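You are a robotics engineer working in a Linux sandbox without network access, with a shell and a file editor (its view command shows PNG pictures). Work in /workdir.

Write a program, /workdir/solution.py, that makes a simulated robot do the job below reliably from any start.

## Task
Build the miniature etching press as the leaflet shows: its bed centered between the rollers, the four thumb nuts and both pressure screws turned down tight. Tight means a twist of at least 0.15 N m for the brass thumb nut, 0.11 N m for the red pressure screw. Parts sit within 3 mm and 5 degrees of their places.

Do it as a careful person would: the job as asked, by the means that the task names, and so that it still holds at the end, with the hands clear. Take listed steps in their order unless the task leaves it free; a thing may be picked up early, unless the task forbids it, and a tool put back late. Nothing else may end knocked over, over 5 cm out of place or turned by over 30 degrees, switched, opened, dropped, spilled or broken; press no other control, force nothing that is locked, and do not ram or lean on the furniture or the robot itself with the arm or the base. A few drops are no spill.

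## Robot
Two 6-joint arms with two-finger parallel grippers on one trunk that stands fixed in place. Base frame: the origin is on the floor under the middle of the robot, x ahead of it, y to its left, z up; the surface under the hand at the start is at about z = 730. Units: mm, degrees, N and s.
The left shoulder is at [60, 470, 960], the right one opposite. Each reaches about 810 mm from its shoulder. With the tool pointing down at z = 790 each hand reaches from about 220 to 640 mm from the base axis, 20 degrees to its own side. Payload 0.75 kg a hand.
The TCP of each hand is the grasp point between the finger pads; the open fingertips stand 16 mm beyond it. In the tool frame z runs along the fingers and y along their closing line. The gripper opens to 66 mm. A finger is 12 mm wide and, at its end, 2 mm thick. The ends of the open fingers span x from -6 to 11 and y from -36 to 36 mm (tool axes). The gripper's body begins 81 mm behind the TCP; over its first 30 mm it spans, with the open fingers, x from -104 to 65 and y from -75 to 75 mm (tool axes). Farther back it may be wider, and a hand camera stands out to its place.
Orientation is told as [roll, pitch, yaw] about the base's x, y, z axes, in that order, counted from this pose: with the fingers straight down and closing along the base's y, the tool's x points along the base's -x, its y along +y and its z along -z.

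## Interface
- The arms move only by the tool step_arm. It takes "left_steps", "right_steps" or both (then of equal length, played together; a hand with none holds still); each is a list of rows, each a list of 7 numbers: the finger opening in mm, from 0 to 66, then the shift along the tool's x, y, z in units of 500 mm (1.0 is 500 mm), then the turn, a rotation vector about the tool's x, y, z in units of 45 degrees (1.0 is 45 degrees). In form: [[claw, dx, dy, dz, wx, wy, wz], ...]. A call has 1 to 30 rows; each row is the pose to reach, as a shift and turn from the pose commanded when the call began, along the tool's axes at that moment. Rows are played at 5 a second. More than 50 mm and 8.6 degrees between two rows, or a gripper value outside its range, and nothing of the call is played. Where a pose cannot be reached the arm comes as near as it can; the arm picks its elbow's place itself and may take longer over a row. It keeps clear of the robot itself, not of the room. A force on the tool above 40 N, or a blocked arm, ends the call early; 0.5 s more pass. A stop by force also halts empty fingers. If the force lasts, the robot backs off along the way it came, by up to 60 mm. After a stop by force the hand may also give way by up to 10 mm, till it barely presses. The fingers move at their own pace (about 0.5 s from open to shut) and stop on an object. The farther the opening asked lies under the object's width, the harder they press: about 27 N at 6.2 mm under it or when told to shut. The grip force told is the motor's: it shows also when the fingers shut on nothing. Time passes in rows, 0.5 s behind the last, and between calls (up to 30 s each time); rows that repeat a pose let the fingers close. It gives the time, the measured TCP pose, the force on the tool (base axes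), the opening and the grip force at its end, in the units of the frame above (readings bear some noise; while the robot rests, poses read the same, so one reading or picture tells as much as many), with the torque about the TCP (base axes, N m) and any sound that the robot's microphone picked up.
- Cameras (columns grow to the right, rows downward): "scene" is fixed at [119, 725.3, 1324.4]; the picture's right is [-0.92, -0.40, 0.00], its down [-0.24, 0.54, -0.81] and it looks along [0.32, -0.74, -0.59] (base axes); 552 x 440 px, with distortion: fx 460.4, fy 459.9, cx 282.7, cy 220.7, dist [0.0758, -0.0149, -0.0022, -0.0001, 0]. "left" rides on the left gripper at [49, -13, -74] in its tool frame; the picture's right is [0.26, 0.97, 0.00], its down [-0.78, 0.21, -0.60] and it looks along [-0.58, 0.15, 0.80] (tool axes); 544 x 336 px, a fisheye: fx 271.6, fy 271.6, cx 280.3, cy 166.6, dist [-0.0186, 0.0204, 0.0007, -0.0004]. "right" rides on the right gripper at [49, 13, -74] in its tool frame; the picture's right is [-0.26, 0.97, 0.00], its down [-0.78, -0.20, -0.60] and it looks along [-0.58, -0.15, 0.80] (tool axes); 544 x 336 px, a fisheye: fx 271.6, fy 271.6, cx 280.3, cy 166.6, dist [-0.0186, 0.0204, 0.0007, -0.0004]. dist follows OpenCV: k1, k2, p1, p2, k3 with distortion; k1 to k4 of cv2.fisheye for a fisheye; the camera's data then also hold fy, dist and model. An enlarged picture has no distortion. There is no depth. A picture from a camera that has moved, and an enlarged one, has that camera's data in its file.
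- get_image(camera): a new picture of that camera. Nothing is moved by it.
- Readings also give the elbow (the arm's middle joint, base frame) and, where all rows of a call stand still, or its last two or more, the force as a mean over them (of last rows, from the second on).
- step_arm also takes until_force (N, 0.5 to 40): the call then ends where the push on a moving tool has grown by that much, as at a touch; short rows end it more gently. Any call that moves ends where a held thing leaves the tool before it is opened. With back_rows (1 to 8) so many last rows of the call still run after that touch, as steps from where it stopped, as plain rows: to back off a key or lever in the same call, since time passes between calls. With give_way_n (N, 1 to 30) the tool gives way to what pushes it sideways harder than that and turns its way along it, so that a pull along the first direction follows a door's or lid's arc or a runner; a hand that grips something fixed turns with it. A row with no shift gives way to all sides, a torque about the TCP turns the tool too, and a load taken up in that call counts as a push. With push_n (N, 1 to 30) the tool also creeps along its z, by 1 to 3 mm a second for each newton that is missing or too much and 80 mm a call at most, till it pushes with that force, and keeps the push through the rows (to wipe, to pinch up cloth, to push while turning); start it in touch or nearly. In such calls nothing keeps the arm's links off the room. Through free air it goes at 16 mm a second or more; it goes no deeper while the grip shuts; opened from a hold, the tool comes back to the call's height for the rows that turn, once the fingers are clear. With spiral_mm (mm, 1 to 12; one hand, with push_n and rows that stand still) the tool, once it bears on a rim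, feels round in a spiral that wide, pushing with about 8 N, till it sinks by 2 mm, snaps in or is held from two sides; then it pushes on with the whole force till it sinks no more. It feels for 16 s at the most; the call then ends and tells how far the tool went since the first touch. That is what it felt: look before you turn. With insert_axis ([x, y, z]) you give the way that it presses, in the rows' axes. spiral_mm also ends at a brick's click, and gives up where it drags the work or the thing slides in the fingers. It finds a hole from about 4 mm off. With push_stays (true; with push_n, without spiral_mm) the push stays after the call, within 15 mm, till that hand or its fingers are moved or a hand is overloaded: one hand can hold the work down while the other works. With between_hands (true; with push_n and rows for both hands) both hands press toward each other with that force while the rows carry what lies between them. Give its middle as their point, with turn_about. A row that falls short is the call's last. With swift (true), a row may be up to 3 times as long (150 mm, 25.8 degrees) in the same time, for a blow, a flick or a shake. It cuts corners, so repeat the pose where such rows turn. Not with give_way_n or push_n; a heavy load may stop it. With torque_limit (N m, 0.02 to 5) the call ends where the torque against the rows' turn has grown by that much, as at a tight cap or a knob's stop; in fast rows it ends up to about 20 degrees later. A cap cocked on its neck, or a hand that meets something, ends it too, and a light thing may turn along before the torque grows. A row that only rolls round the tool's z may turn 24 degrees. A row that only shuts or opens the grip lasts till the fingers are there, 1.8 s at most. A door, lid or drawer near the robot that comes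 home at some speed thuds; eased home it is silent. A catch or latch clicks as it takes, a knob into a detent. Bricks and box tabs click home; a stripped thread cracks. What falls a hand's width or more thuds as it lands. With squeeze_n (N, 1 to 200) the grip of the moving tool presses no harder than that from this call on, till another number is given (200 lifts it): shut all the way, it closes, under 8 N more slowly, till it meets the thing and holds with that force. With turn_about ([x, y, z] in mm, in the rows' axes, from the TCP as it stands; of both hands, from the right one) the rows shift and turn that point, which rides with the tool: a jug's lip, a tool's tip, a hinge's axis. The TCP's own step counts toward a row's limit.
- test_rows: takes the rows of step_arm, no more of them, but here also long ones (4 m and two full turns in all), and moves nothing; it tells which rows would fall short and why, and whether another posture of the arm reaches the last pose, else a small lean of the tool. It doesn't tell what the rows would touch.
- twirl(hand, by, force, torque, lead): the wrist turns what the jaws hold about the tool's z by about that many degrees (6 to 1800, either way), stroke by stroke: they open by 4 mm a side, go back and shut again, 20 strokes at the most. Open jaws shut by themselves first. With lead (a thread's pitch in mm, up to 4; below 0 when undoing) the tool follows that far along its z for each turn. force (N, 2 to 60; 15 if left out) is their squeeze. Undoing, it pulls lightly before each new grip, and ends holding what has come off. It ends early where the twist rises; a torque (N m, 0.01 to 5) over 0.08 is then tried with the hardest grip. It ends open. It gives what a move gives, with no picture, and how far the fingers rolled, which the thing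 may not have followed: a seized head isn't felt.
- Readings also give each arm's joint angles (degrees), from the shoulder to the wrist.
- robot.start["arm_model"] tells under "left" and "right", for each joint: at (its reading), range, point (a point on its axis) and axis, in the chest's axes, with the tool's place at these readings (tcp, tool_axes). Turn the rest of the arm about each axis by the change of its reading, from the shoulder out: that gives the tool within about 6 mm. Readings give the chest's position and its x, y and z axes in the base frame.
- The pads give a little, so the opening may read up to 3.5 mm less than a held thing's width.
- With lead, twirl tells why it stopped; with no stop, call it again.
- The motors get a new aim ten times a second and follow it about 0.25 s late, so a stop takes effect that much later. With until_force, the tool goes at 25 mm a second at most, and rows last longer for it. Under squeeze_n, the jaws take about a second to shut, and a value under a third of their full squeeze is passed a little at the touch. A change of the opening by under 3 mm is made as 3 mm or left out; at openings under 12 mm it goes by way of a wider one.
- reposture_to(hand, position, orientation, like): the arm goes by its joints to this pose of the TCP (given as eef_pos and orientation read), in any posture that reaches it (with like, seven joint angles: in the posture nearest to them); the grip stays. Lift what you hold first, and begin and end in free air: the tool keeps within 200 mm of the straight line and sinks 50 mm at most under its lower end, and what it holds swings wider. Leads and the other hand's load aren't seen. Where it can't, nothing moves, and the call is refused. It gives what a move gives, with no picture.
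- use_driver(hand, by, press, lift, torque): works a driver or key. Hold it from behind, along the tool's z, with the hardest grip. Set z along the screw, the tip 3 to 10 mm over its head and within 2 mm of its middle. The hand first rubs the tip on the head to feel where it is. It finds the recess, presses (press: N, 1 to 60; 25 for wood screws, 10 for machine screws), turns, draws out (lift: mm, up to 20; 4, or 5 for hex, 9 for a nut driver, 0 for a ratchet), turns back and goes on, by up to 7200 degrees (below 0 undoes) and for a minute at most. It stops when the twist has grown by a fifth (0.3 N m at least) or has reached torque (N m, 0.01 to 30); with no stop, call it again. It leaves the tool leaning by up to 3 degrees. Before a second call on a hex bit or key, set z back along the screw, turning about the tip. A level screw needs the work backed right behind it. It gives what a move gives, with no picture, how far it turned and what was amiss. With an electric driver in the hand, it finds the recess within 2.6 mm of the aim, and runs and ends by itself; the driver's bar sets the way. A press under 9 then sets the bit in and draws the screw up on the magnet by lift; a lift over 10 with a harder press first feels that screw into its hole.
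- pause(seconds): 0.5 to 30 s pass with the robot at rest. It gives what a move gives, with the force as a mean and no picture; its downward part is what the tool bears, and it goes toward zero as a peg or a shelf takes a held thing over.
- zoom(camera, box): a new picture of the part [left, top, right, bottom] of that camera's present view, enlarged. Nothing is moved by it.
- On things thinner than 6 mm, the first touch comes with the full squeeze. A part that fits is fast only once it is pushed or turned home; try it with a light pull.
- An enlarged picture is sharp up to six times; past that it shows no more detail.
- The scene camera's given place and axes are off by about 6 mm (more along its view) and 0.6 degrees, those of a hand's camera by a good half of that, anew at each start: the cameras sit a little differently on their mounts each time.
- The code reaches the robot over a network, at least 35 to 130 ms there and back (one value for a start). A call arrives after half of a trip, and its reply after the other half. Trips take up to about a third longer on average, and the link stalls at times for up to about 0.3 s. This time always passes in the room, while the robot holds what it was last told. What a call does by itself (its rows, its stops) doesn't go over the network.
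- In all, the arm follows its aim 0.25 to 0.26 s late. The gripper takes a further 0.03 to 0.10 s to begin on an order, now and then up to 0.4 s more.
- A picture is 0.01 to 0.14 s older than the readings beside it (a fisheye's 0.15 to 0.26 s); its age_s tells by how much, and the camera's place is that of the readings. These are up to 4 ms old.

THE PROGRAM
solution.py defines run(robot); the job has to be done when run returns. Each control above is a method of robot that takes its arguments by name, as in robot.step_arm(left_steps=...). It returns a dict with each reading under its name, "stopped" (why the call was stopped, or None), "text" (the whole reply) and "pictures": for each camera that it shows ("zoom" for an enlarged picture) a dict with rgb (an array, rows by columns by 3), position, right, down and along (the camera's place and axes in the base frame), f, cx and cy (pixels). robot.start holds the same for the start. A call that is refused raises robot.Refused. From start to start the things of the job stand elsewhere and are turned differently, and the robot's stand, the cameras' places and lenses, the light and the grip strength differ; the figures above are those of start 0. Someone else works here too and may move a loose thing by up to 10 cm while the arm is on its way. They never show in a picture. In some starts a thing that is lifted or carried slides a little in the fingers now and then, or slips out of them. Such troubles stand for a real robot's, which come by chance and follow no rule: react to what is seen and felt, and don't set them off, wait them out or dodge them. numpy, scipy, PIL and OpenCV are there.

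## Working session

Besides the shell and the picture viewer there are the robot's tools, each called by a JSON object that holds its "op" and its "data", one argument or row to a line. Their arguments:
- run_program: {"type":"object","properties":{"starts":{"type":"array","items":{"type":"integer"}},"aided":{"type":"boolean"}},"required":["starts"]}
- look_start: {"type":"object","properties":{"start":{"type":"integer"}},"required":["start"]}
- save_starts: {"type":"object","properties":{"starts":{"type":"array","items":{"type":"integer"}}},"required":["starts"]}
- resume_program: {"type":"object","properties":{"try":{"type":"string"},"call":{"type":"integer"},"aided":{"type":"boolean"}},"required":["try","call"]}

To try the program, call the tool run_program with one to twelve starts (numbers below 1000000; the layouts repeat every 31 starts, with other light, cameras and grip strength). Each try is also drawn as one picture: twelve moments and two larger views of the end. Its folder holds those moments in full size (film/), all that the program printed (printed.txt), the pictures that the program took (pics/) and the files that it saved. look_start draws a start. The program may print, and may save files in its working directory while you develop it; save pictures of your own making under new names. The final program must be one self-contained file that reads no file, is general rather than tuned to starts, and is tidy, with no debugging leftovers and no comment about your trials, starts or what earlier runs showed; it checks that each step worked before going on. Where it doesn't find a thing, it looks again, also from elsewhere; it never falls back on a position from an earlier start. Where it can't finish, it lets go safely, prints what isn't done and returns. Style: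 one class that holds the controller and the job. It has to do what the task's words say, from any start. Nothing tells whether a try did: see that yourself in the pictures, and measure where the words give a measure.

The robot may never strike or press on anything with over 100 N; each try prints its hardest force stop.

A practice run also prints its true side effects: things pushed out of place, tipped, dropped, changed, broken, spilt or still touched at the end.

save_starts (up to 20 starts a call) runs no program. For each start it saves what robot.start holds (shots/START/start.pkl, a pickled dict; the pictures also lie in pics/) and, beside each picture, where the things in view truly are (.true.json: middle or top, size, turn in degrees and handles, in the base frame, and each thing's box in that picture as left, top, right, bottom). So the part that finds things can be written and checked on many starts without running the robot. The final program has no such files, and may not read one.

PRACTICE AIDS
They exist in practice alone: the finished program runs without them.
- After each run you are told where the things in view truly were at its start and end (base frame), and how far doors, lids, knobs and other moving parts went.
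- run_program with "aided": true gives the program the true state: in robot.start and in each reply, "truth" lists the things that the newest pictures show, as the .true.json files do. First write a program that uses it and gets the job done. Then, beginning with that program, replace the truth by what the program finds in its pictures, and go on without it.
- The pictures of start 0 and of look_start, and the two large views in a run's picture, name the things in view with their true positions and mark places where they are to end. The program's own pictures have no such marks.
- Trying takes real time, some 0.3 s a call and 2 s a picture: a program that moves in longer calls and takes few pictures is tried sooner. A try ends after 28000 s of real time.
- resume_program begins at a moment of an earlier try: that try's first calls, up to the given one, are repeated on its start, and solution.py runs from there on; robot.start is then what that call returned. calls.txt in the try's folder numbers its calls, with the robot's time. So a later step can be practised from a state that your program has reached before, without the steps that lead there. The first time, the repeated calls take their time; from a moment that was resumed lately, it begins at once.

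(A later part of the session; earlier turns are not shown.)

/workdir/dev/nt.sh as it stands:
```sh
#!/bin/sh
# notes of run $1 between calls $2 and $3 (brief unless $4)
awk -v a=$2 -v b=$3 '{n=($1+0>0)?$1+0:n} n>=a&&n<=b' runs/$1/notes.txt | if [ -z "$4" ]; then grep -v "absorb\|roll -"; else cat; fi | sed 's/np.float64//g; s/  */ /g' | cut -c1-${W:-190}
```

```bash
cd /workdir; for s in 4 5 8 13; do echo == $s; W=130 dev/nt.sh 062_start$s 150 2000 | grep "take.*screw\|insert \|inserted\|peek\|!!!!\|id +pre\|####\|LIES" | cut -c1-110| head -24; done;  W=130 dev/nt.sh 062_start4 305 520 | grep "id .pre"; echo;  W=130 dev/nt.sh 062_start5 361 560 | grep "id .pre"
```

```text
== 4
180 -- take right pressure screw [ 435.99 -351.96 758. ] cost 0.0 tilt 0 t 220.6
197 #### DROP pressure screw
211 id +pressure s0.80 n233 b0.00 i0.99 t0.77 w0.94 [ 480.63 -362.06 752. ]
211 -- take right pressure screw [ 480.63 -362.06 752. ] cost 65.5 tilt 50 t 258.5
222 !!!! FAILED RuntimeError('the grasp missed') t 276.2 ['stander', 'upright', 'relay', 'take', 'take', 'grip
229 id +pressure s0.79 n171 b0.00 i0.97 t0.89 w0.99 [ 469.96 -351.91 752. ]
229 -- take right pressure screw [ 469.96 -351.91 752. ] cost 63.9 tilt 50 t 284.5
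260 id +pressure s0.67 n260 b0.03 i0.96 t0.85 w0.85 [ 523.64 -398.39 737.5 ]
260 -- take right pressure screw [ 523.64 -398.39 737.5 ] cost 7.2 tilt 26 t 328.8
273 -- insert right pressure screw [-26. 0. 28.] t 348.6
277 -- peek screw block
286 inserted [ 0.34 -0.22 1.27 -0.1 0.04 -0. ]
291 -- take right pressure screw [ 460.52 -305.74 758. ] cost 0.0 tilt 0 t 375.2
305 #### DROP pressure screw
411 !!!! FAILED RuntimeError('screw missing') t 501.7 ['stander', 'upright']
515 !!!! FAILED RuntimeError('screw missing') t 605.0 ['stander', 'upright']
626 !!!! FAILED RuntimeError('screw missing') t 718.4 ['stander', 'upright']
730 !!!! FAILED RuntimeError('screw missing') t 822.3 ['stander', 'upright']
780 id +pressure s0.78 n157 b0.00 i0.99 t0.99 w0.79 [ 435.29 -347.21 758. ]
958 !!!! FAILED RuntimeError('screw missing') t 1047.6 ['stander', 'upright']
1069 !!!! FAILED RuntimeError('screw missing') t 1160.7 ['stander', 'upright']
== 5
202 -- take right pressure screw [ 424.35 -293.41 758. ] cost 0.0 tilt 0 t 264.0
219 #### DROP pressure screw
259 id +pressure s0.81 n167 b0.00 i0.99 t0.78 w0.99 [ 481.31 -283.63 752. ]
262 -- take right pressure screw [ 481.31 -283.63 752. ] cost 64.3 tilt 50 t 333.0
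273 !!!! FAILED RuntimeError('the grasp missed') t 352.9 ['stander', 'upright', 'relay', 'take', 'take', 'grip
281 id +pressure s0.78 n167 b0.00 i0.96 t0.89 w0.99 [ 464.79 -258.59 752. ]
281 -- take right pressure screw [ 464.79 -258.59 752. ] cost 64.3 tilt 50 t 363.8
312 id +pressure s0.68 n226 b0.03 i0.95 t0.96 w0.73 [ 500.23 -336.22 737.5 ]
312 -- take right pressure screw [ 500.23 -336.22 737.5 ] cost 6.6 tilt 23 t 409.3
325 -- insert right pressure screw [-26. 0. 28.] t 429.5
342 inserted [ 3.84 2.04 1.12 1.11 -0.82 0. ]
347 -- take right pressure screw [ 432.55 -241.41 758. ] cost 0.0 tilt 0 t 458.2
361 #### DROP pressure screw
460 !!!! FAILED RuntimeError('screw missing') t 582.8 ['stander', 'upright']
558 !!!! FAILED RuntimeError('screw missing') t 683.1 ['stander', 'upright']
662 !!!! FAILED RuntimeError('screw missing') t 793.3 ['stander', 'upright']
759 !!!! FAILED RuntimeError('screw missing') t 894.1 ['stander', 'upright']
800 id +pressure s0.76 n155 b0.00 i0.99 t1.00 w0.80 [ 431.43 -283.17 758. ]
876 id +pressure s0.63 n248 b0.12 i0.89 t0.73 w0.83 [ 557.32 -193.17 737.5 ]
880 !!!! FAILED RuntimeError('the pressure screw is out of reach') t 1024.4 ['stander', 'upright', 'relay']
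893 !!!! FAILED RuntimeError('the pressure screw is out of reach') t 1042.2 ['stander', 'upright', 'relay']
== 8
248 -- take right pressure screw [ 464.07 -272.52 758. ] cost 0.0 tilt 0 t 336.4
269 #### DROP pressure screw
283 id +pressure s0.72 n126 b0.15 i0.93 t0.56 w0.99 [ 674.46 -192.67 737.5 ]
283 -- take right pressure screw [ 674.46 -192.67 737.5 ] cost 51.5 tilt 34 t 382.9
309 -- take right pressure screw [ 522.75 -475.95 737.5 ] cost 7.5 tilt 26 t 419.8
323 -- insert right pressure screw [26. 0. 28.] t 440.9
335 inserted [-0.29 -0.34 0.17 -0.01 -0.21 -0. ]
340 -- take right pressure screw [ 465.95 -270.38 758. ] cost 0.0 tilt 0 t 464.1
356 #### DROP pressure screw
370 id +pressure s0.75 n208 b0.09 i0.97 t0.74 w1.00 [ 587.56 -242.72 737.5 ]
370 -- take right pressure screw [ 587.56 -242.72 737.5 ] cost 6.5 tilt 23 t 505.3
384 -- insert right pressure screw [26. 0. 28.] t 527.2
388 -- peek screw block
401 inserted [-0.02 0.1 1.32 -0.29 -0.1 -0. ]
406 -- take right pressure screw [ 488.87 -318.45 758. ] cost 0.0 tilt 0 t 559.9
420 #### DROP pressure screw
432 id +pressure s0.69 n311 b0.12 i0.97 t0.72 w1.00 [ 544.77 -380.69 737.5 ]
432 -- take right pressure screw [ 544.77 -380.69 737.5 ] cost 6.8 tilt 23 t 592.8
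445 -- insert right pressure screw [-26. 0. 28.] t 613.6
465 inserted [ 0.48 -0.57 0.51 -0.15 -0.17 -0. ]
470 -- take right pressure screw [ 493.28 -316.53 758. ] cost 0.0 tilt 0 t 651.8
485 #### DROP pressure screw
493 id +pressure s0.67 n169 b0.00 i0.97 t0.95 w0.87 [ 494.81 -317.07 758. ]
== 13
160 #### DROP pressure screw
168 id +pressure s0.64 n204 b0.12 i0.98 t0.76 w1.00 [ 435.29 -474.28 737.5 ]
168 -- take right pressure screw [ 435.29 -474.28 737.5 ] cost 6.4 tilt 43 t 212.8
181 -- insert right pressure screw [-26. 0. 28.] t 233.3
200 inserted [ 0.56 -0.15 1.55 0.19 0.1 0. ]
205 -- take right pressure screw [ 477.62 -340.49 758. ] cost 0.0 tilt 0 t 270.9
220 #### DROP pressure screw
294 id +pressure s0.47 n198 b0.00 i0.99 t0.84 w0.99 [ 470.8 -357.22 758. ]
294 -- take right pressure screw [ 507.97 -379.62 758. ] cost 0.0 tilt 0 t 370.5
310 #### DROP pressure screw
322 id +pressure s0.72 n171 b0.00 i0.99 t0.85 w0.99 [ 560.57 -427.86 752. ]
322 -- take right pressure screw [ 560.57 -427.86 752. ] cost 63.0 tilt 50 t 405.7
354 id +pressure s0.67 n246 b0.06 i0.96 t0.90 w0.81 [ 501.81 -478.55 737.5 ]
354 -- take right pressure screw [ 501.81 -478.55 737.5 ] cost 7.7 tilt 26 t 453.2
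367 -- insert right pressure screw [-26. 0. 28.] t 473.7
379 inserted [-0.02 0.14 0.72 -0.16 -0.02 -0. ]
384 -- take right pressure screw [ 470.8 -357.22 758. ] cost 0.0 tilt 0 t 497.1
399 #### DROP pressure screw
411 id +pressure s0.78 n170 b0.02 i0.99 t0.70 w0.98 [ 351.98 -409.17 752. ]
412 -- take right pressure screw [ 351.98 -409.17 752. ] cost 63.3 tilt 50 t 530.6
424 !!!! FAILED RuntimeError('the grasp missed') t 551.4 ['stander', 'upright', 'relay', 'take', 'take', 'grip
432 id +pressure s0.72 n171 b0.00 i0.96 t0.87 w0.99 [ 326.21 -385.52 752. ]
432 -- take right pressure screw [ 326.21 -385.52 752. ] cost 63.4 tilt 50 t 562.5
444 !!!! FAILED RuntimeError('the grasp missed') t 583.2 ['stander', 'upright', 'relay', 'take', 'take', 'grip
313 id -pressure s0.43 n39 b0.00 i0.84 t1.00 w0.18 [ 473.89 -303.26 752. ]
317 id -pressure s0.59 n58 b0.00 i0.83 t1.00 w0.19 [ 449.52 -301.93 737.5 ]
321 id -pressure s0.59 n129 b0.00 i0.85 t1.00 w0.42 [ 455.67 -322.26 737.5 ]
344 id -pressure s0.62 n95 b0.00 i0.90 t0.85 w0.48 [ 479.36 -314.8 737.5 ]
348 id -pressure s0.50 n83 b0.00 i0.85 t1.00 w0.38 [ 455.71 -314.7 737.5 ]
352 id -pressure s0.62 n65 b0.00 i0.86 t1.00 w0.42 [ 462.26 -324.99 737.5 ]
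375 id -pressure s0.55 n76 b0.00 i0.85 t0.92 w0.39 [ 473.78 -306.25 737.5 ]
379 id -pressure s0.46 n64 b0.00 i0.82 t0.95 w0.34 [ 460.97 -297.18 752. ]
408 id -pressure s0.47 n49 b0.00 i0.83 t1.00 w0.17 [ 454.3 -325.14 737.5 ]
417 id -pressure s0.31 n155 b0.00 i0.78 t0.13 w0.79 [ 462.72 -295.79 758. ]
421 id -pressure s0.56 n60 b0.03 i0.82 t0.97 w0.20 [ 449.25 -302.14 737.5 ]
425 id -pressure s0.69 n28 b0.00 i0.85 t1.00 w0.11 [ 469.26 -317.12 752. ]
448 id -pressure s0.61 n97 b0.00 i0.90 t0.85 w0.49 [ 479.42 -315.69 737.5 ]
452 id -pressure s0.63 n81 b0.00 i0.85 t1.00 w0.38 [ 456.23 -314.36 737.5 ]
456 id -pressure s0.63 n64 b0.00 i0.86 t1.00 w0.41 [ 462.63 -324.37 737.5 ]
479 id -pressure s0.54 n77 b0.00 i0.86 t0.91 w0.39 [ 473.5 -306.83 737.5 ]
483 id -pressure s0.24 n197 b0.01 i0.97 t0.45 w0.99 [ 468.78 -302.92 758. ]
512 id -pressure s0.47 n94 b0.00 i0.83 t1.00 w0.32 [ 454.86 -325.53 737.5 ]

375 id -pressure s0.17 n46 b0.52 i0.74 t0.20 w0.26 [ 541.05 -175.98 758. ]
432 id -pressure s0.70 n159 b0.08 i0.93 t0.67 w0.76 [ 566.31 -190.07 737.5 ]
472 id -pressure s0.74 n28 b0.00 i0.88 t0.64 w0.16 [ 540.99 -176.17 758. ]
529 id -pressure s0.67 n169 b0.09 i0.90 t0.69 w0.81 [ 565.6 -190.72 737.5 ]
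558 id -pressure s0.74 n120 b0.07 i0.98 t0.58 w0.44 [ 571.27 -193.81 737.5 ]
```

```bash
cd /workdir; ls; cat build.sh; wc -l src/*
```

```text
__pycache__
build.sh
dev
mont.py
pics
runs
shots
show.sh
solution.py
src
start0
#!/bin/sh
cd /workdir; cat src/[a-z]_*.py > dev/lib.py
if [ -n "$1" ]; then cat dev/lib.py dev/harness.py dev/$1.py > solution.py; else cp dev/lib.py solution.py; fi
python3 -m py_compile solution.py
   130 src/a_geo.py
   320 src/b_shape.py
   207 src/c_vis.py
   187 src/d_core.py
   441 src/e_look.py
   585 src/f_plan.py
   172 src/g_job.py
  2042 total
```

```bash
cd /workdir; cat src/a_geo.py src/b_shape.py
```

```text
"""Builds the miniature etching press with two soft arms, guided by the hand cameras.

Poses are 4x4 matrices in mm; angles are in degrees.
"""
import re
from functools import lru_cache
from itertools import combinations, product
from types import SimpleNamespace as Record

import cv2
import numpy as np
from scipy.optimize import least_squares
from scipy.spatial import ConvexHull
from scipy.spatial.transform import Rotation

TABLE = 730.


# ---------------------------------------------------------------- poses

def rot(axis, degrees):
    c, s = np.cos(np.radians(degrees)), np.sin(np.radians(degrees))
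    i, j = {'x': (1, 2), 'y': (2, 0), 'z': (0, 1)}[axis]
    pose = np.eye(4)
    pose[i, i], pose[i, j], pose[j, i], pose[j, j] = c, -s, s, c
    return pose


def shift(x=0., y=0., z=0.):
    pose = np.eye(4)
    pose[:3, 3] = x, y, z
    return pose


def twist(v):
    """The pose for a shift and a rotation vector."""
    pose = shift(*v[:3])
    pose[:3, :3] = Rotation.from_rotvec(np.array(v[3:], float), degrees=True).as_matrix()
    return pose


def untwist(pose):
    return np.r_[pose[:3, 3], Rotation.from_matrix(pose[:3, :3]).as_rotvec(degrees=True)]


def inv(pose):
    back = np.eye(4)
    back[:3, :3] = pose[:3, :3].T
    back[:3, 3] = -pose[:3, :3].T @ pose[:3, 3]
    return back


def apply(pose, points):
    return np.asarray(points, float) @ pose[:3, :3].T + pose[:3, 3]


def unit(v):
    v = np.asarray(v, float)
    return v / (np.linalg.norm(v, axis=-1, keepdims=True) + 1e-12)


def norm(v):
    return float(np.linalg.norm(v))


def wrap(angle, period=360.):
    return (angle + period / 2) % period - period / 2


def angle(a, b):
    return float(np.degrees(np.arccos(np.clip(unit(a) @ unit(b), -1, 1))))


def heading(v):
    return float(np.degrees(np.arctan2(v[1], v[0])))


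def placed(pose, position):
    """The same orientation at another position."""
    return shift(*(np.asarray(position, float) - pose[:3, 3])) @ pose


def aligned(pose, own, way):
    """The pose, turned about its origin as little as it takes to point its vector `own` along `way`."""
    now = pose[:3, :3] @ own + 1e-8
    return placed(twist([0, 0, 0, *unit(np.cross(now, way)) * angle(now, way)]) @ pose, pose[:3, 3])


def blend(a, b, share):
    return a @ twist(untwist(inv(a) @ b) * share)


UP = np.array([0., 0., 1.])
DOWN = rot('y', 180)
NUDGES = [twist(.01 * row) for row in np.eye(6)]


# ---------------------------------------------------------------- the arms' links

UPPER_ARM, FOREARM, HAND = np.array([60., 0., 300.]), 300., 199.8
JOINT_LOW, JOINT_HIGH = np.array([-170, -95, 24, -165, 14, -168.]), np.array([170, 69, 170, 165, 120, 168.])


def shoulder(side):
    return np.array([60., 470. * side, 960.])


def forward(side, q):
    return (shift(*shoulder(side)) @ rot('z', -side * q[0]) @ rot('y', q[1]) @ shift(*UPPER_ARM) @ rot('y', q[2])
            @ shift(z=FOREARM) @ rot('z', -side * q[3]) @ rot('y', q[4]) @ rot('z', -side * q[5]) @ shift(z=HAND))


def wrist(side, pose):
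    """The wrist as seen from the shoulder."""
    return pose[:3, 3] - HAND * pose[:3, 2] - shoulder(side)


def inverse(side, pose):
    w, upper = wrist(side, pose), norm(UPPER_ARM)
    crook = np.arctan2(UPPER_ARM[0], UPPER_ARM[2])
    bend = np.arccos(np.clip((w @ w - upper ** 2 - FOREARM ** 2) / (2 * upper * FOREARM), -1, 1))
    lean = np.arctan2(np.hypot(w[0], w[1]), w[2]) - np.arctan2(FOREARM * np.sin(bend), upper + FOREARM * np.cos(bend))
    rest = (rot('z', heading(w)) @ rot('y', np.degrees(lean + bend))).T @ pose
    return np.array([-side * heading(w), np.degrees(lean - crook), np.degrees(bend + crook), -side * heading(rest[:2, 2]),
                     angle(rest[:3, 2], UP), -side * heading([-rest[2, 0], rest[2, 1]])])


def joint_way(side, start, goal):
    return [forward(side, q) for q in np.linspace(inverse(side, start), inverse(side, goal), 13)]


# ---------------------------------------------------------------- shapes made of convex pieces

def piece(corners=None, lines=(), rings=(), rods=()):
    hulls = [] if corners is None else [np.asarray(corners, float)]
    return Record(hulls=hulls, solids=[np.unique(ConvexHull(h).equations.round(5), axis=0) for h in hulls],
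                  lines=list(lines), rings=list(rings), rods=list(rods))


def join(*pieces):
    shape = Record(**{key: sum((getattr(p, key) for p in pieces), []) for key in ('hulls', 'solids', 'lines', 'rings', 'rods')})
    shape.corners, shape.samples = np.concatenate(shape.hulls), {}
    shape.radius = np.linalg.norm(shape.corners, axis=1).max()
    return shape


def loft(a, b):
    """The solid between two outlines with matching corners."""
    a, b = np.array(a, float), np.array(b, float)
    return piece(np.r_[a, b], [line for i in range(len(a)) for line in ((a[i], a[i - 1]), (b[i], b[i - 1]), (a[i], b[i]))])


def prism(outline, y0, y1):
    return loft(*([(x, y, z) for x, z in outline] for y in (y0, y1)))


def block(x0, x1, y0, y1, z0, z1):
    return prism([(x0, z0), (x1, z0), (x1, z1), (x0, z1)], y0, y1)


def circle(centre, axis, radius):
    u = unit(np.cross(axis, [1, .1, .2])) * radius
    return np.array(centre, float), u, np.cross(unit(axis), u)


def ring(centre, radius):
    return piece(rings=[circle(centre, UP, radius)])


def rod(a, b, radius, rims=(0, 1)):
    a, b = np.array(a, float), np.array(b, float)
    _, u, v = circle(a, b - a, radius)
    t = np.arange(16)[:, None] * np.pi / 8
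    rim = np.cos(t) * u + np.sin(t) * v
    return piece(np.r_[a + rim, b + rim], rings=[((a, b)[i], u, v) for i in rims], rods=[(a, b, radius)])


def spaced(a, b, step):
    n = int(norm(b - a) / step + .5)
    return a + (b - a) * ((np.arange(n) + .75) / (n + .5))[:, None]


def edges(shape, step, eye=None):
    """Points on a shape's edges, and on the outlines of its rods as seen from eye, with their directions."""
    if step not in shape.samples:
        points = [spaced(a, b, step) for a, b in shape.lines]
        ways = [np.tile(unit(b - a), (len(p), 1)) for p, (a, b) in zip(points, shape.lines)]
        for centre, u, v in shape.rings:
            n = max(10, int(2 * np.pi * norm(u) / step))
            t = np.arange(n)[:, None] * 2 * np.pi / n
            points.append(centre + np.cos(t) * u + np.sin(t) * v)
            ways.append(unit(np.cos(t) * v - np.sin(t) * u))
        shape.samples[step] = np.concatenate(points), np.concatenate(ways)
    points, ways = ([part] for part in shape.samples[step])
    for a, b, radius in shape.rods if eye is not None else ():
        axis, spine = unit(b - a), spaced(a, b, step)
        out = eye - a - axis * ((eye - a) @ axis)
        c = min(radius / (norm(out) + 1e-9), 1.)
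        for s in (-1, 1):
            points.append(spine + radius * (c * unit(out) + s * np.sqrt(1 - c * c) * np.cross(axis, unit(out))))
            ways.append(np.tile(axis, (len(spine), 1)))
    return np.concatenate(points), np.concatenate(ways)


def hides(shape, points, eye, grow):
    """Which of the points the shape, grown by so much, hides from eye (all in its own axes)."""
    hidden = np.zeros(len(points), bool)
    for planes in shape.solids:
        near = points @ planes[:, :3].T + planes[:, 3] - grow
        slope = planes[:, :3] @ eye + planes[:, 3] - grow - near
        cut = -near / np.where(np.abs(slope) < 1e-9, 1e-9, slope)
        hidden |= np.where(slope < 0, cut, 0).max(1) < np.where(slope >= 0, cut, 1).min(1)
    return hidden


def gap(a, pose_a, b, pose_b, enough=25.):
    """About how much room there is between two shapes; below zero they overlap."""
    room = enough
    for first, second, into in ((a, b, inv(pose_b) @ pose_a), (b, a, inv(pose_a) @ pose_b)):
        points = apply(into, np.r_[first.corners, edges(first, 4.)[0]])
        points = points[((points > second.corners.min(0) - room) & (points < second.corners.max(0) + room)).all(1)]
        for planes in second.solids if len(points) else ():
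            room = min(room, (points @ planes[:, :3].T + planes[:, 3]).max(1).min())
    return room


CRADLE = 25.


def frame_shape():
    pieces = [block(-85, 85, -60, 60, 0, 9.5)]
    for y in (-1, 1):
        pieces.append(block(-10.6, 10.6, y * 36.2, y * 48, 9.5, 17.9))
        for x in (-1, 1):
            pieces += [prism([(x * 10.6, 9.5), (x * 48, 9.5), (x * 40, 82.2), (x * 10.6, 82.2)], y * 36.2, y * 48),
                       rod((x * 30, y * 42, 82.2), (x * 30, y * 42, 103), 2.9, rims=(0,)), ring((x * 30, y * 42, 104), 2.2),
                       block(x * 62.9, x * 73.6, y * 29.5, y * 35.7, 9.5, 47.2)]
    return join(*pieces, *(block(x * 62.2, x * 74, -29.5, 29.5, 9.5, 43.2) for x in (-1, 1)))


def bearing_shape(half, floor, throat, mouth, flare, up):
    """A flanged U whose mouth points along up * z; floor and flare are heights from its back."""
    back, top = -up * half, up * half
    pieces = []
    for y0, y1, x in ((-9.5, -6.5, 13.9), (6.5, 9.5, 13.9), (-6.5, 6.5, 10.)):
        pieces.append(block(-x, x, y0, y1, back, back + up * floor))
        pieces += [prism([(s * throat, back + up * floor), (s * x, back + up * floor), (s * x, top), (s * mouth, top),
                          (s * throat, back + up * flare)], y0, y1) for s in (-1, 1)]
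    return join(*pieces)


def bridge_shape():
    return join(block(-42, 42, -8, 8, -5, 4.9), rod((0, 0, 4.9), (0, 0, 8.1), 6.8), ring((0, 0, 8.1), 2.75),
                ring((0, 0, 8.1), 4.05), *(ring((x, 0, z), 3.43) for x in (-30, 0, 30) for z in (-5, 4.9)))


def nut_shape():
    return join(rod((0, 0, -7), (0, 0, -2), 4.12, rims=(0,)), rod((0, 0, -6.2), (0, 0, -3.7), 6.5), rod((0, 0, -2.1), (0, 0, 6.2), 10.),
                *(ring((0, 0, z), radius) for z, radius in ((7, 9.2), (7, 4.12), (6.2, 3.3), (-6.2, 3.3), (-7, 5.7))))


def screw_shape():
    return join(rod((0, 0, -22), (0, 0, -6), 3., rims=(0,)), rod((0, 0, -6), (0, 0, 12), 6., rims=(0,)),
                rod((0, 0, 12), (0, 0, 21.1), 13.), ring((0, 0, 22), 12.13))


def roller_shape(wheel, pose=np.eye(4)):
    rods = [(-31, 31, 13., (0, 1)), (31, 53.7, 4.95, (1,)), (-31, -62 if wheel else -53.7, 4.95, (1,))]
    rods += [(-62, -73.8, 21.2, (0, 1))] * wheel
    return join(*(rod(*apply(pose, [(0, start, 0), (0, end, 0)]), radius, rims) for start, end, radius, rims in rods))


def finger_point(x, up, side, opening, outer):
    return np.array([x, side * (opening / 2 + (min(1.6 + .44 * up, 16 + .12 * up) if outer else .05 + .095 * up)), 16 - up])


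def finger_outline(up, back, front, side, opening):
    return [finger_point(x, up, side, opening, outer) for x, outer in ((back, 0), (front, 0), (front, 1), (back, 1))]


def tip_shape(opening):
    """The tapering ends of both fingers, in the tool's axes."""
    pieces = []
    for side in (-1, 1):
        a, b = (finger_outline(up, -1.5 - .344 * up, 8.4 + .2 * up, side, opening) for up in (0, 42))
        window = [(finger_point(2.35, 18, side, opening, 0), finger_point(x, 42, side, opening, 0)) for x in (7.25, -6.05)]
        pieces.append(piece(a + b, [*zip(a, b), *window, (a[0], a[1]), (a[1], a[2])]))
    return join(*pieces)


@lru_cache(None)
def finger_shape(opening):
    levels = (42, -16, 17), (49, -18, 19), (56, -20, 26.5), (66, -23, 28.5), (80, -24, 17), (97, -22, 20)
    return join(tip_shape(opening), *(loft(finger_outline(*low, side, opening), finger_outline(*high, side, opening))
                                      for side in (-1, 1) for low, high in zip(levels, levels[1:])))


@lru_cache(None)
def hand_shape(opening):
    """Fingers, their rail, the wrist, the camera and the housing opposite it."""
    return join(finger_shape(opening), block(-22, 22, -75, 75, -108, -81), block(-28, 28, -32, 32, -200, -108),
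                block(40, 65, -23, 23, -94, -68), block(-104, -28, -28, 28, -155, -105))


def rest_shape():
    return join(block(-62, 62, -58, 58, 0, 6), *(block(-55, 55, y - 3, y + 3, 6, 20) for y in (-43, 43)),
                *(block(x - 3.9, x + 3.9, y - 3, y + 3, 20, 26.6) for x in (-43.6, -24.4, 24.4, 43.6) for y in (-43, 43)))


def screw_block_shape():
    return join(block(-50, 50, -18, 18, 0, 22), *(ring((x, 0, 22), 3.6) for x in (-26, 26)))


def grasps(point, width, turn=0, tilts=(0,), cost=0., lead=3.4, deep=0., skews=(0,), roll=0):
    """Tool poses in a thing's axes with the fingertips at a point, closing along its y axis turned by `turn`.

    Fingers that come askew turn the thing square as they shut.
    """
    tools = [shift(*point) @ rot('z', turn) @ rot('x', roll) @ rot('y', tilt) @ DOWN @ rot('z', flip) @ shift(-lead, 0, deep - 16)
             for tilt in tilts for flip in (0, 180)]
    return [Record(tool=rot('z', skew) @ tool, grip=inv(tool), width=width, opening=min(width + (14 if abs(skew) < 30 else 50), 66),
                   skew=skew, cost=cost + abs(skew) / 3) for tool in tools for skew in skews]


def lying(height, axis='x', degrees=0.):
    return shift(z=height) @ rot(axis, degrees)


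ALL_ROUND, HALF_TURN = range(0, 360, 10), [np.eye(4), rot('z', 180)]
SPINS, ROLLS = [rot('z', a) for a in range(0, 360, 15)], [rot('y', a) for a in ALL_ROUND]
LEANS, FROM_ABOVE, FROM_BELOW = (0, -10, 10, -20, 20), range(-50, 51, 10), range(130, 231, 10)

# The sorts of things. area: of its patch of colour in mm^2; middle: of that patch; alike: turns that leave it the same;
# rests: the ways it can lie, the usual one first; grasps: for putting it in place, the first also for turning it down;
# handles: only for moving it about;
# pinch: how far under its width the fingers shut to spin it; tight: the twist that it needs in N m.
FRAME = Record(name='frame', shape=frame_shape(), colour='blue', tint=.6, merit=.6, count=1, area=(9000, 60000), middle=(0, 0, 30),
               alike=HALF_TURN, rests=[lying(0)], grasps=[], handles=[])
LOWER = Record(name='lower bearing', shape=bearing_shape(8.9, 6.6, 5.4, 7.6, 13.8, 1), colour='brass', tint=.5, merit=.6, count=2,
               area=(150, 1500), middle=(0, 0, 0), alike=HALF_TURN,
               rests=[lying(9), lying(9.5, 'x', 90), lying(14, 'y', 90), lying(9, 'x', 180)],
               grasps=grasps((0, 0, -5.5), 19, 0, (0, -10, 10)),
               handles=grasps((0, 0, -5), 19, 0, ALL_ROUND, skews=LEANS) + grasps((0, 7, 0), 27.8, 90, ALL_ROUND, 1, skews=LEANS))
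UPPER = Record(name='upper bearing', shape=bearing_shape(10.9, 9.4, 5.55, 8.65, 16, -1), colour='grey', tint=.3, merit=.6, count=2,
               area=(200, 1700), middle=(0, 0, 0), alike=HALF_TURN,
               rests=[lying(11), lying(9.5, 'x', 90), lying(14, 'y', 90), lying(11, 'x', 180)],
               grasps=grasps((0, 0, 5), 19, 0, (0, -10, 10)),
               handles=grasps((0, 0, 5), 19, 0, ALL_ROUND, skews=LEANS) + grasps((0, 7, 0), 27.8, 90, ALL_ROUND, 1, skews=LEANS))
BRIDGE = Record(name='bridge', shape=bridge_shape(), colour='blue', tint=.6, merit=.6, count=2, area=(350, 2800), middle=(0, 0, 0),
                alike=HALF_TURN, rests=[lying(5), lying(8, 'x', 90), lying(8, 'x', 180)],
                grasps=grasps((0, 0, -1.5), 16, 0, (0, -10, 10)),
                handles=grasps((0, 0, 0), 16, 0, ALL_ROUND, skews=LEANS) + grasps((20, 0, 0), 16, 0, ALL_ROUND, .5)
                + grasps((0, 0, 0), 16, 0, (-40, -30, 30, 40), skews=(-35, 35, -48, 48))
                + [grasp for x in (-17, 17) for grasp in grasps((x, -1.5, 0), 10, 0, FROM_ABOVE, roll=90)])
NUT = Record(name='thumb nut', shape=nut_shape(), colour='brass', tint=.6, merit=.45, count=4, area=(40, 800), middle=(0, 0, 0),
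             alike=SPINS, rests=[lying(7), lying(8.8, 'x', 50), lying(9.7, 'x', 90), lying(7, 'x', 180)],
             grasps=grasps((0, 0, -1), 19.6, lead=1)[:1] + grasps((0, 0, 2), 19.6, 0, (10, 20, 30), 2, 2, 3),
             handles=grasps((0, 0, 2), 19.4, 0, ALL_ROUND, deep=3) + grasps((0, 0, .5), 19.4, 0, FROM_BELOW, 1, deep=2),
             pinch=5.5, tight=.15)
SCREW = Record(name='pressure screw', shape=screw_shape(), colour='red', tint=.5, merit=.45, count=2, area=(150, 1200), middle=(0, 0, 17),
               alike=SPINS, rests=[lying(28), lying(7.5, 'x', 73), lying(22, 'x', 180)],
               grasps=grasps((0, 0, 13), 25.6, lead=1)[:1] + grasps((0, 0, 16.5), 25.6, 0, (10, 20, 30), 2, 2, 4), pinch=4.3, tight=.11,
               handles=grasps((0, 0, 16.5), 25.4, 0, ALL_ROUND, deep=4.5) + grasps((0, 0, 18.5), 25.4, 0, ALL_ROUND, 3, deep=4)
               + grasps((0, -7, 17), 10, cost=10, roll=90) + grasps((0, 0, 6), 12, 0, FROM_BELOW, 5))
WHEEL = Record(name='handwheel roller', shape=roller_shape(True), colour='red', tint=0., merit=.55, count=1, area=(300, 2200),
               middle=(0, -68, 0), alike=ROLLS, rests=[lying(15.6, 'x', -4.9)],
               grasps=grasps((0, -4, -4), 26, 90, LEANS), handles=grasps((0, -4, -4), 26, 90, FROM_ABOVE, skews=LEANS), cradle=-34)
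ROLLER = Record(name='plain roller', shape=roller_shape(False), colour='grey', tint=0., merit=.6, count=1, area=(500, 3500),
                middle=(0, 0, 0), alike=ROLLS + [rot('z', 180) @ roll for roll in ROLLS], rests=[lying(13)],
                grasps=grasps((0, 0, -4), 26, 90, LEANS), handles=grasps((0, 0, -4), 26, 90, FROM_ABOVE, skews=LEANS), cradle=34)
BED = Record(name='bed', shape=join(block(-95, 95, -29, 29, -4, 4)), colour='orange', tint=.6, merit=.55, count=1, area=(5000, 16000),
             middle=(0, 0, 0), alike=HALF_TURN, rests=[lying(4)],
             grasps=grasps((53, 0, -1), 58, 0, (10, 20)) + grasps((85, 0, -1), 58, 0, (0, -10, 10, 20), 3),
             handles=[grasp for x in (0, 30, 55, 85) for grasp in grasps((x, 0, -1), 58, 0, FROM_ABOVE, x * x / 2000)])
REST = Record(name='roller rest', shape=rest_shape(), colour='wood', tint=.4, merit=.5, count=1, area=(2500, 20000), middle=(0, 0, 0),
              alike=HALF_TURN, rests=HALF_TURN, grasps=grasps((0, 43, 12), 6, 0, FROM_ABOVE), handles=[])
BLOCK = Record(name='screw block', shape=screw_block_shape(), colour='wood', tint=.5, merit=.55, count=1, area=(900, 7000),
               middle=(0, 0, 15), alike=HALF_TURN, rests=[lying(0)], grasps=[], handles=[])
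ROLLERS = WHEEL, ROLLER
KINDS = FRAME, BED, BRIDGE, LOWER, UPPER, NUT, SCREW, WHEEL, ROLLER, BLOCK, REST


def seats(kind, places, height, entry, drop=0., slack=(2.4, 2.4, 2.4)):
    """Places in the frame's axes. A part first meets the frame at the height `entry`, is lowered till `drop` above its
    place, and counts as seated when seen within `slack` of it."""
    return [Record(kind=kind, pose=shift(x, y, height), entry=entry - height, drop=drop, slack=slack) for x, y in places]


MIDDLE, SIDES, STUDS = [(0, 0)], [(0, -42), (0, 42)], [(30, 42), (-30, 42), (30, -42), (-30, -42)]
LAID = (seats(LOWER, SIDES, 26.9, 91.2) + seats(WHEEL, MIDDLE, 29.6, 49) + seats(BED, MIDDLE, 47.2, 51.3, slack=(1.8, 2.4, 2.4))
        + seats(ROLLER, MIDDLE, 64.2, 66, 1, (3, 1.5, 7)) + seats(UPPER, SIDES, 67.6, 93.2, 12) + seats(BRIDGE, SIDES, 87.2, 109))
BED_SEAT, ROLLER_SEAT, FIRST_UPPER = LAID[3:6]
ROLLER_TOP = TABLE + 77.2
SCREWED = seats(NUT, STUDS, 99.1, 111, 7, (3, 3, 4)) + seats(SCREW, SIDES, 101, 117.2, 6.5, (3, 3, 5.3))
HOLES = seats(SCREW, [(-26, 0), (26, 0)], 28, 44, 1)
TOPPLING = {BRIDGE.name: [lying(9.1, 'x', 42), lying(10.4, 'x', 128)], SCREW.name: [lying(16.5, 'x', 100)]}
PRESSES = grasps((0, 0, 10.9), 0, 0, (0, -10, 10)) + grasps((0, 0, 10.9), 0, 90, (0, -10, 10))
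PLATFORM = join(block(-100, 185, -700, 700, 600, 843))


def a_thing(kind, pose, host=None):
    """A thing on the table, or one that rides on a host and has its pose given in the host's axes."""
    return Record(kind=kind, shape=kind.shape, pose=host.pose @ pose if host else pose, host=host, seat=pose if host else None, done=False)


def laden(rollers):
    """The shape of the rest with these rollers on it."""
    return join(REST.shape, *(roller_shape(roller.kind is WHEEL, roller.seat) for roller in rollers))


def is_movable(thing):
    return bool(thing.kind.handles) and not thing.host


def can_tumble(kind):
    return len(kind.rests) > 2


def home_side(kind):
    """The side whose arm usually handles that kind."""
    return 1 if kind in (LOWER, UPPER, BRIDGE, BED) else -1


def wrist_reach(frame, seat, side):
    """How far from its shoulder the wrist of an upright hand is over a seat."""
    return norm(apply(frame @ seat.pose, [0, 0, seat.entry + HAND + 15]) - shoulder(side))


def nearest_alike(kind, pose, other):
    """Of the poses that put a thing just where `pose` does, the one turned most like `other`."""
    if kind.alike is SPINS:
        return aligned(placed(other, pose[:3, 3]), UP, pose[:3, 2])
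    if kind in ROLLERS:
        way = pose[:3, 1] * (np.sign(pose[:3, 1] @ other[:3, 1]) if kind is ROLLER else 1)
        return aligned(placed(other, pose[:3, 3]), [0, 1, 0], way)
    return max((pose @ turn for turn in kind.alike), key=lambda p: np.trace(p[:3, :3].T @ other[:3, :3]))


def difference(kind, pose, other):
    """How far apart two poses of a thing are, in mm and degrees."""
    way = untwist(inv(nearest_alike(kind, pose, other)) @ other)
    return norm(way[:3]), norm(way[3:])


def is_home(pose, seat):
    """Whether a part with this pose in the frame's axes is in its place; the plain roller has to be so at both ends."""
    off = np.abs((pose - seat.pose)[:3, 3])
    if seat.kind is ROLLER:
        off[0] += 42 * abs(pose[0, 1])
    return np.linalg.norm(off / seat.slack, 4) < 1 and difference(seat.kind, pose, seat.pose)[1] < 3.5
```

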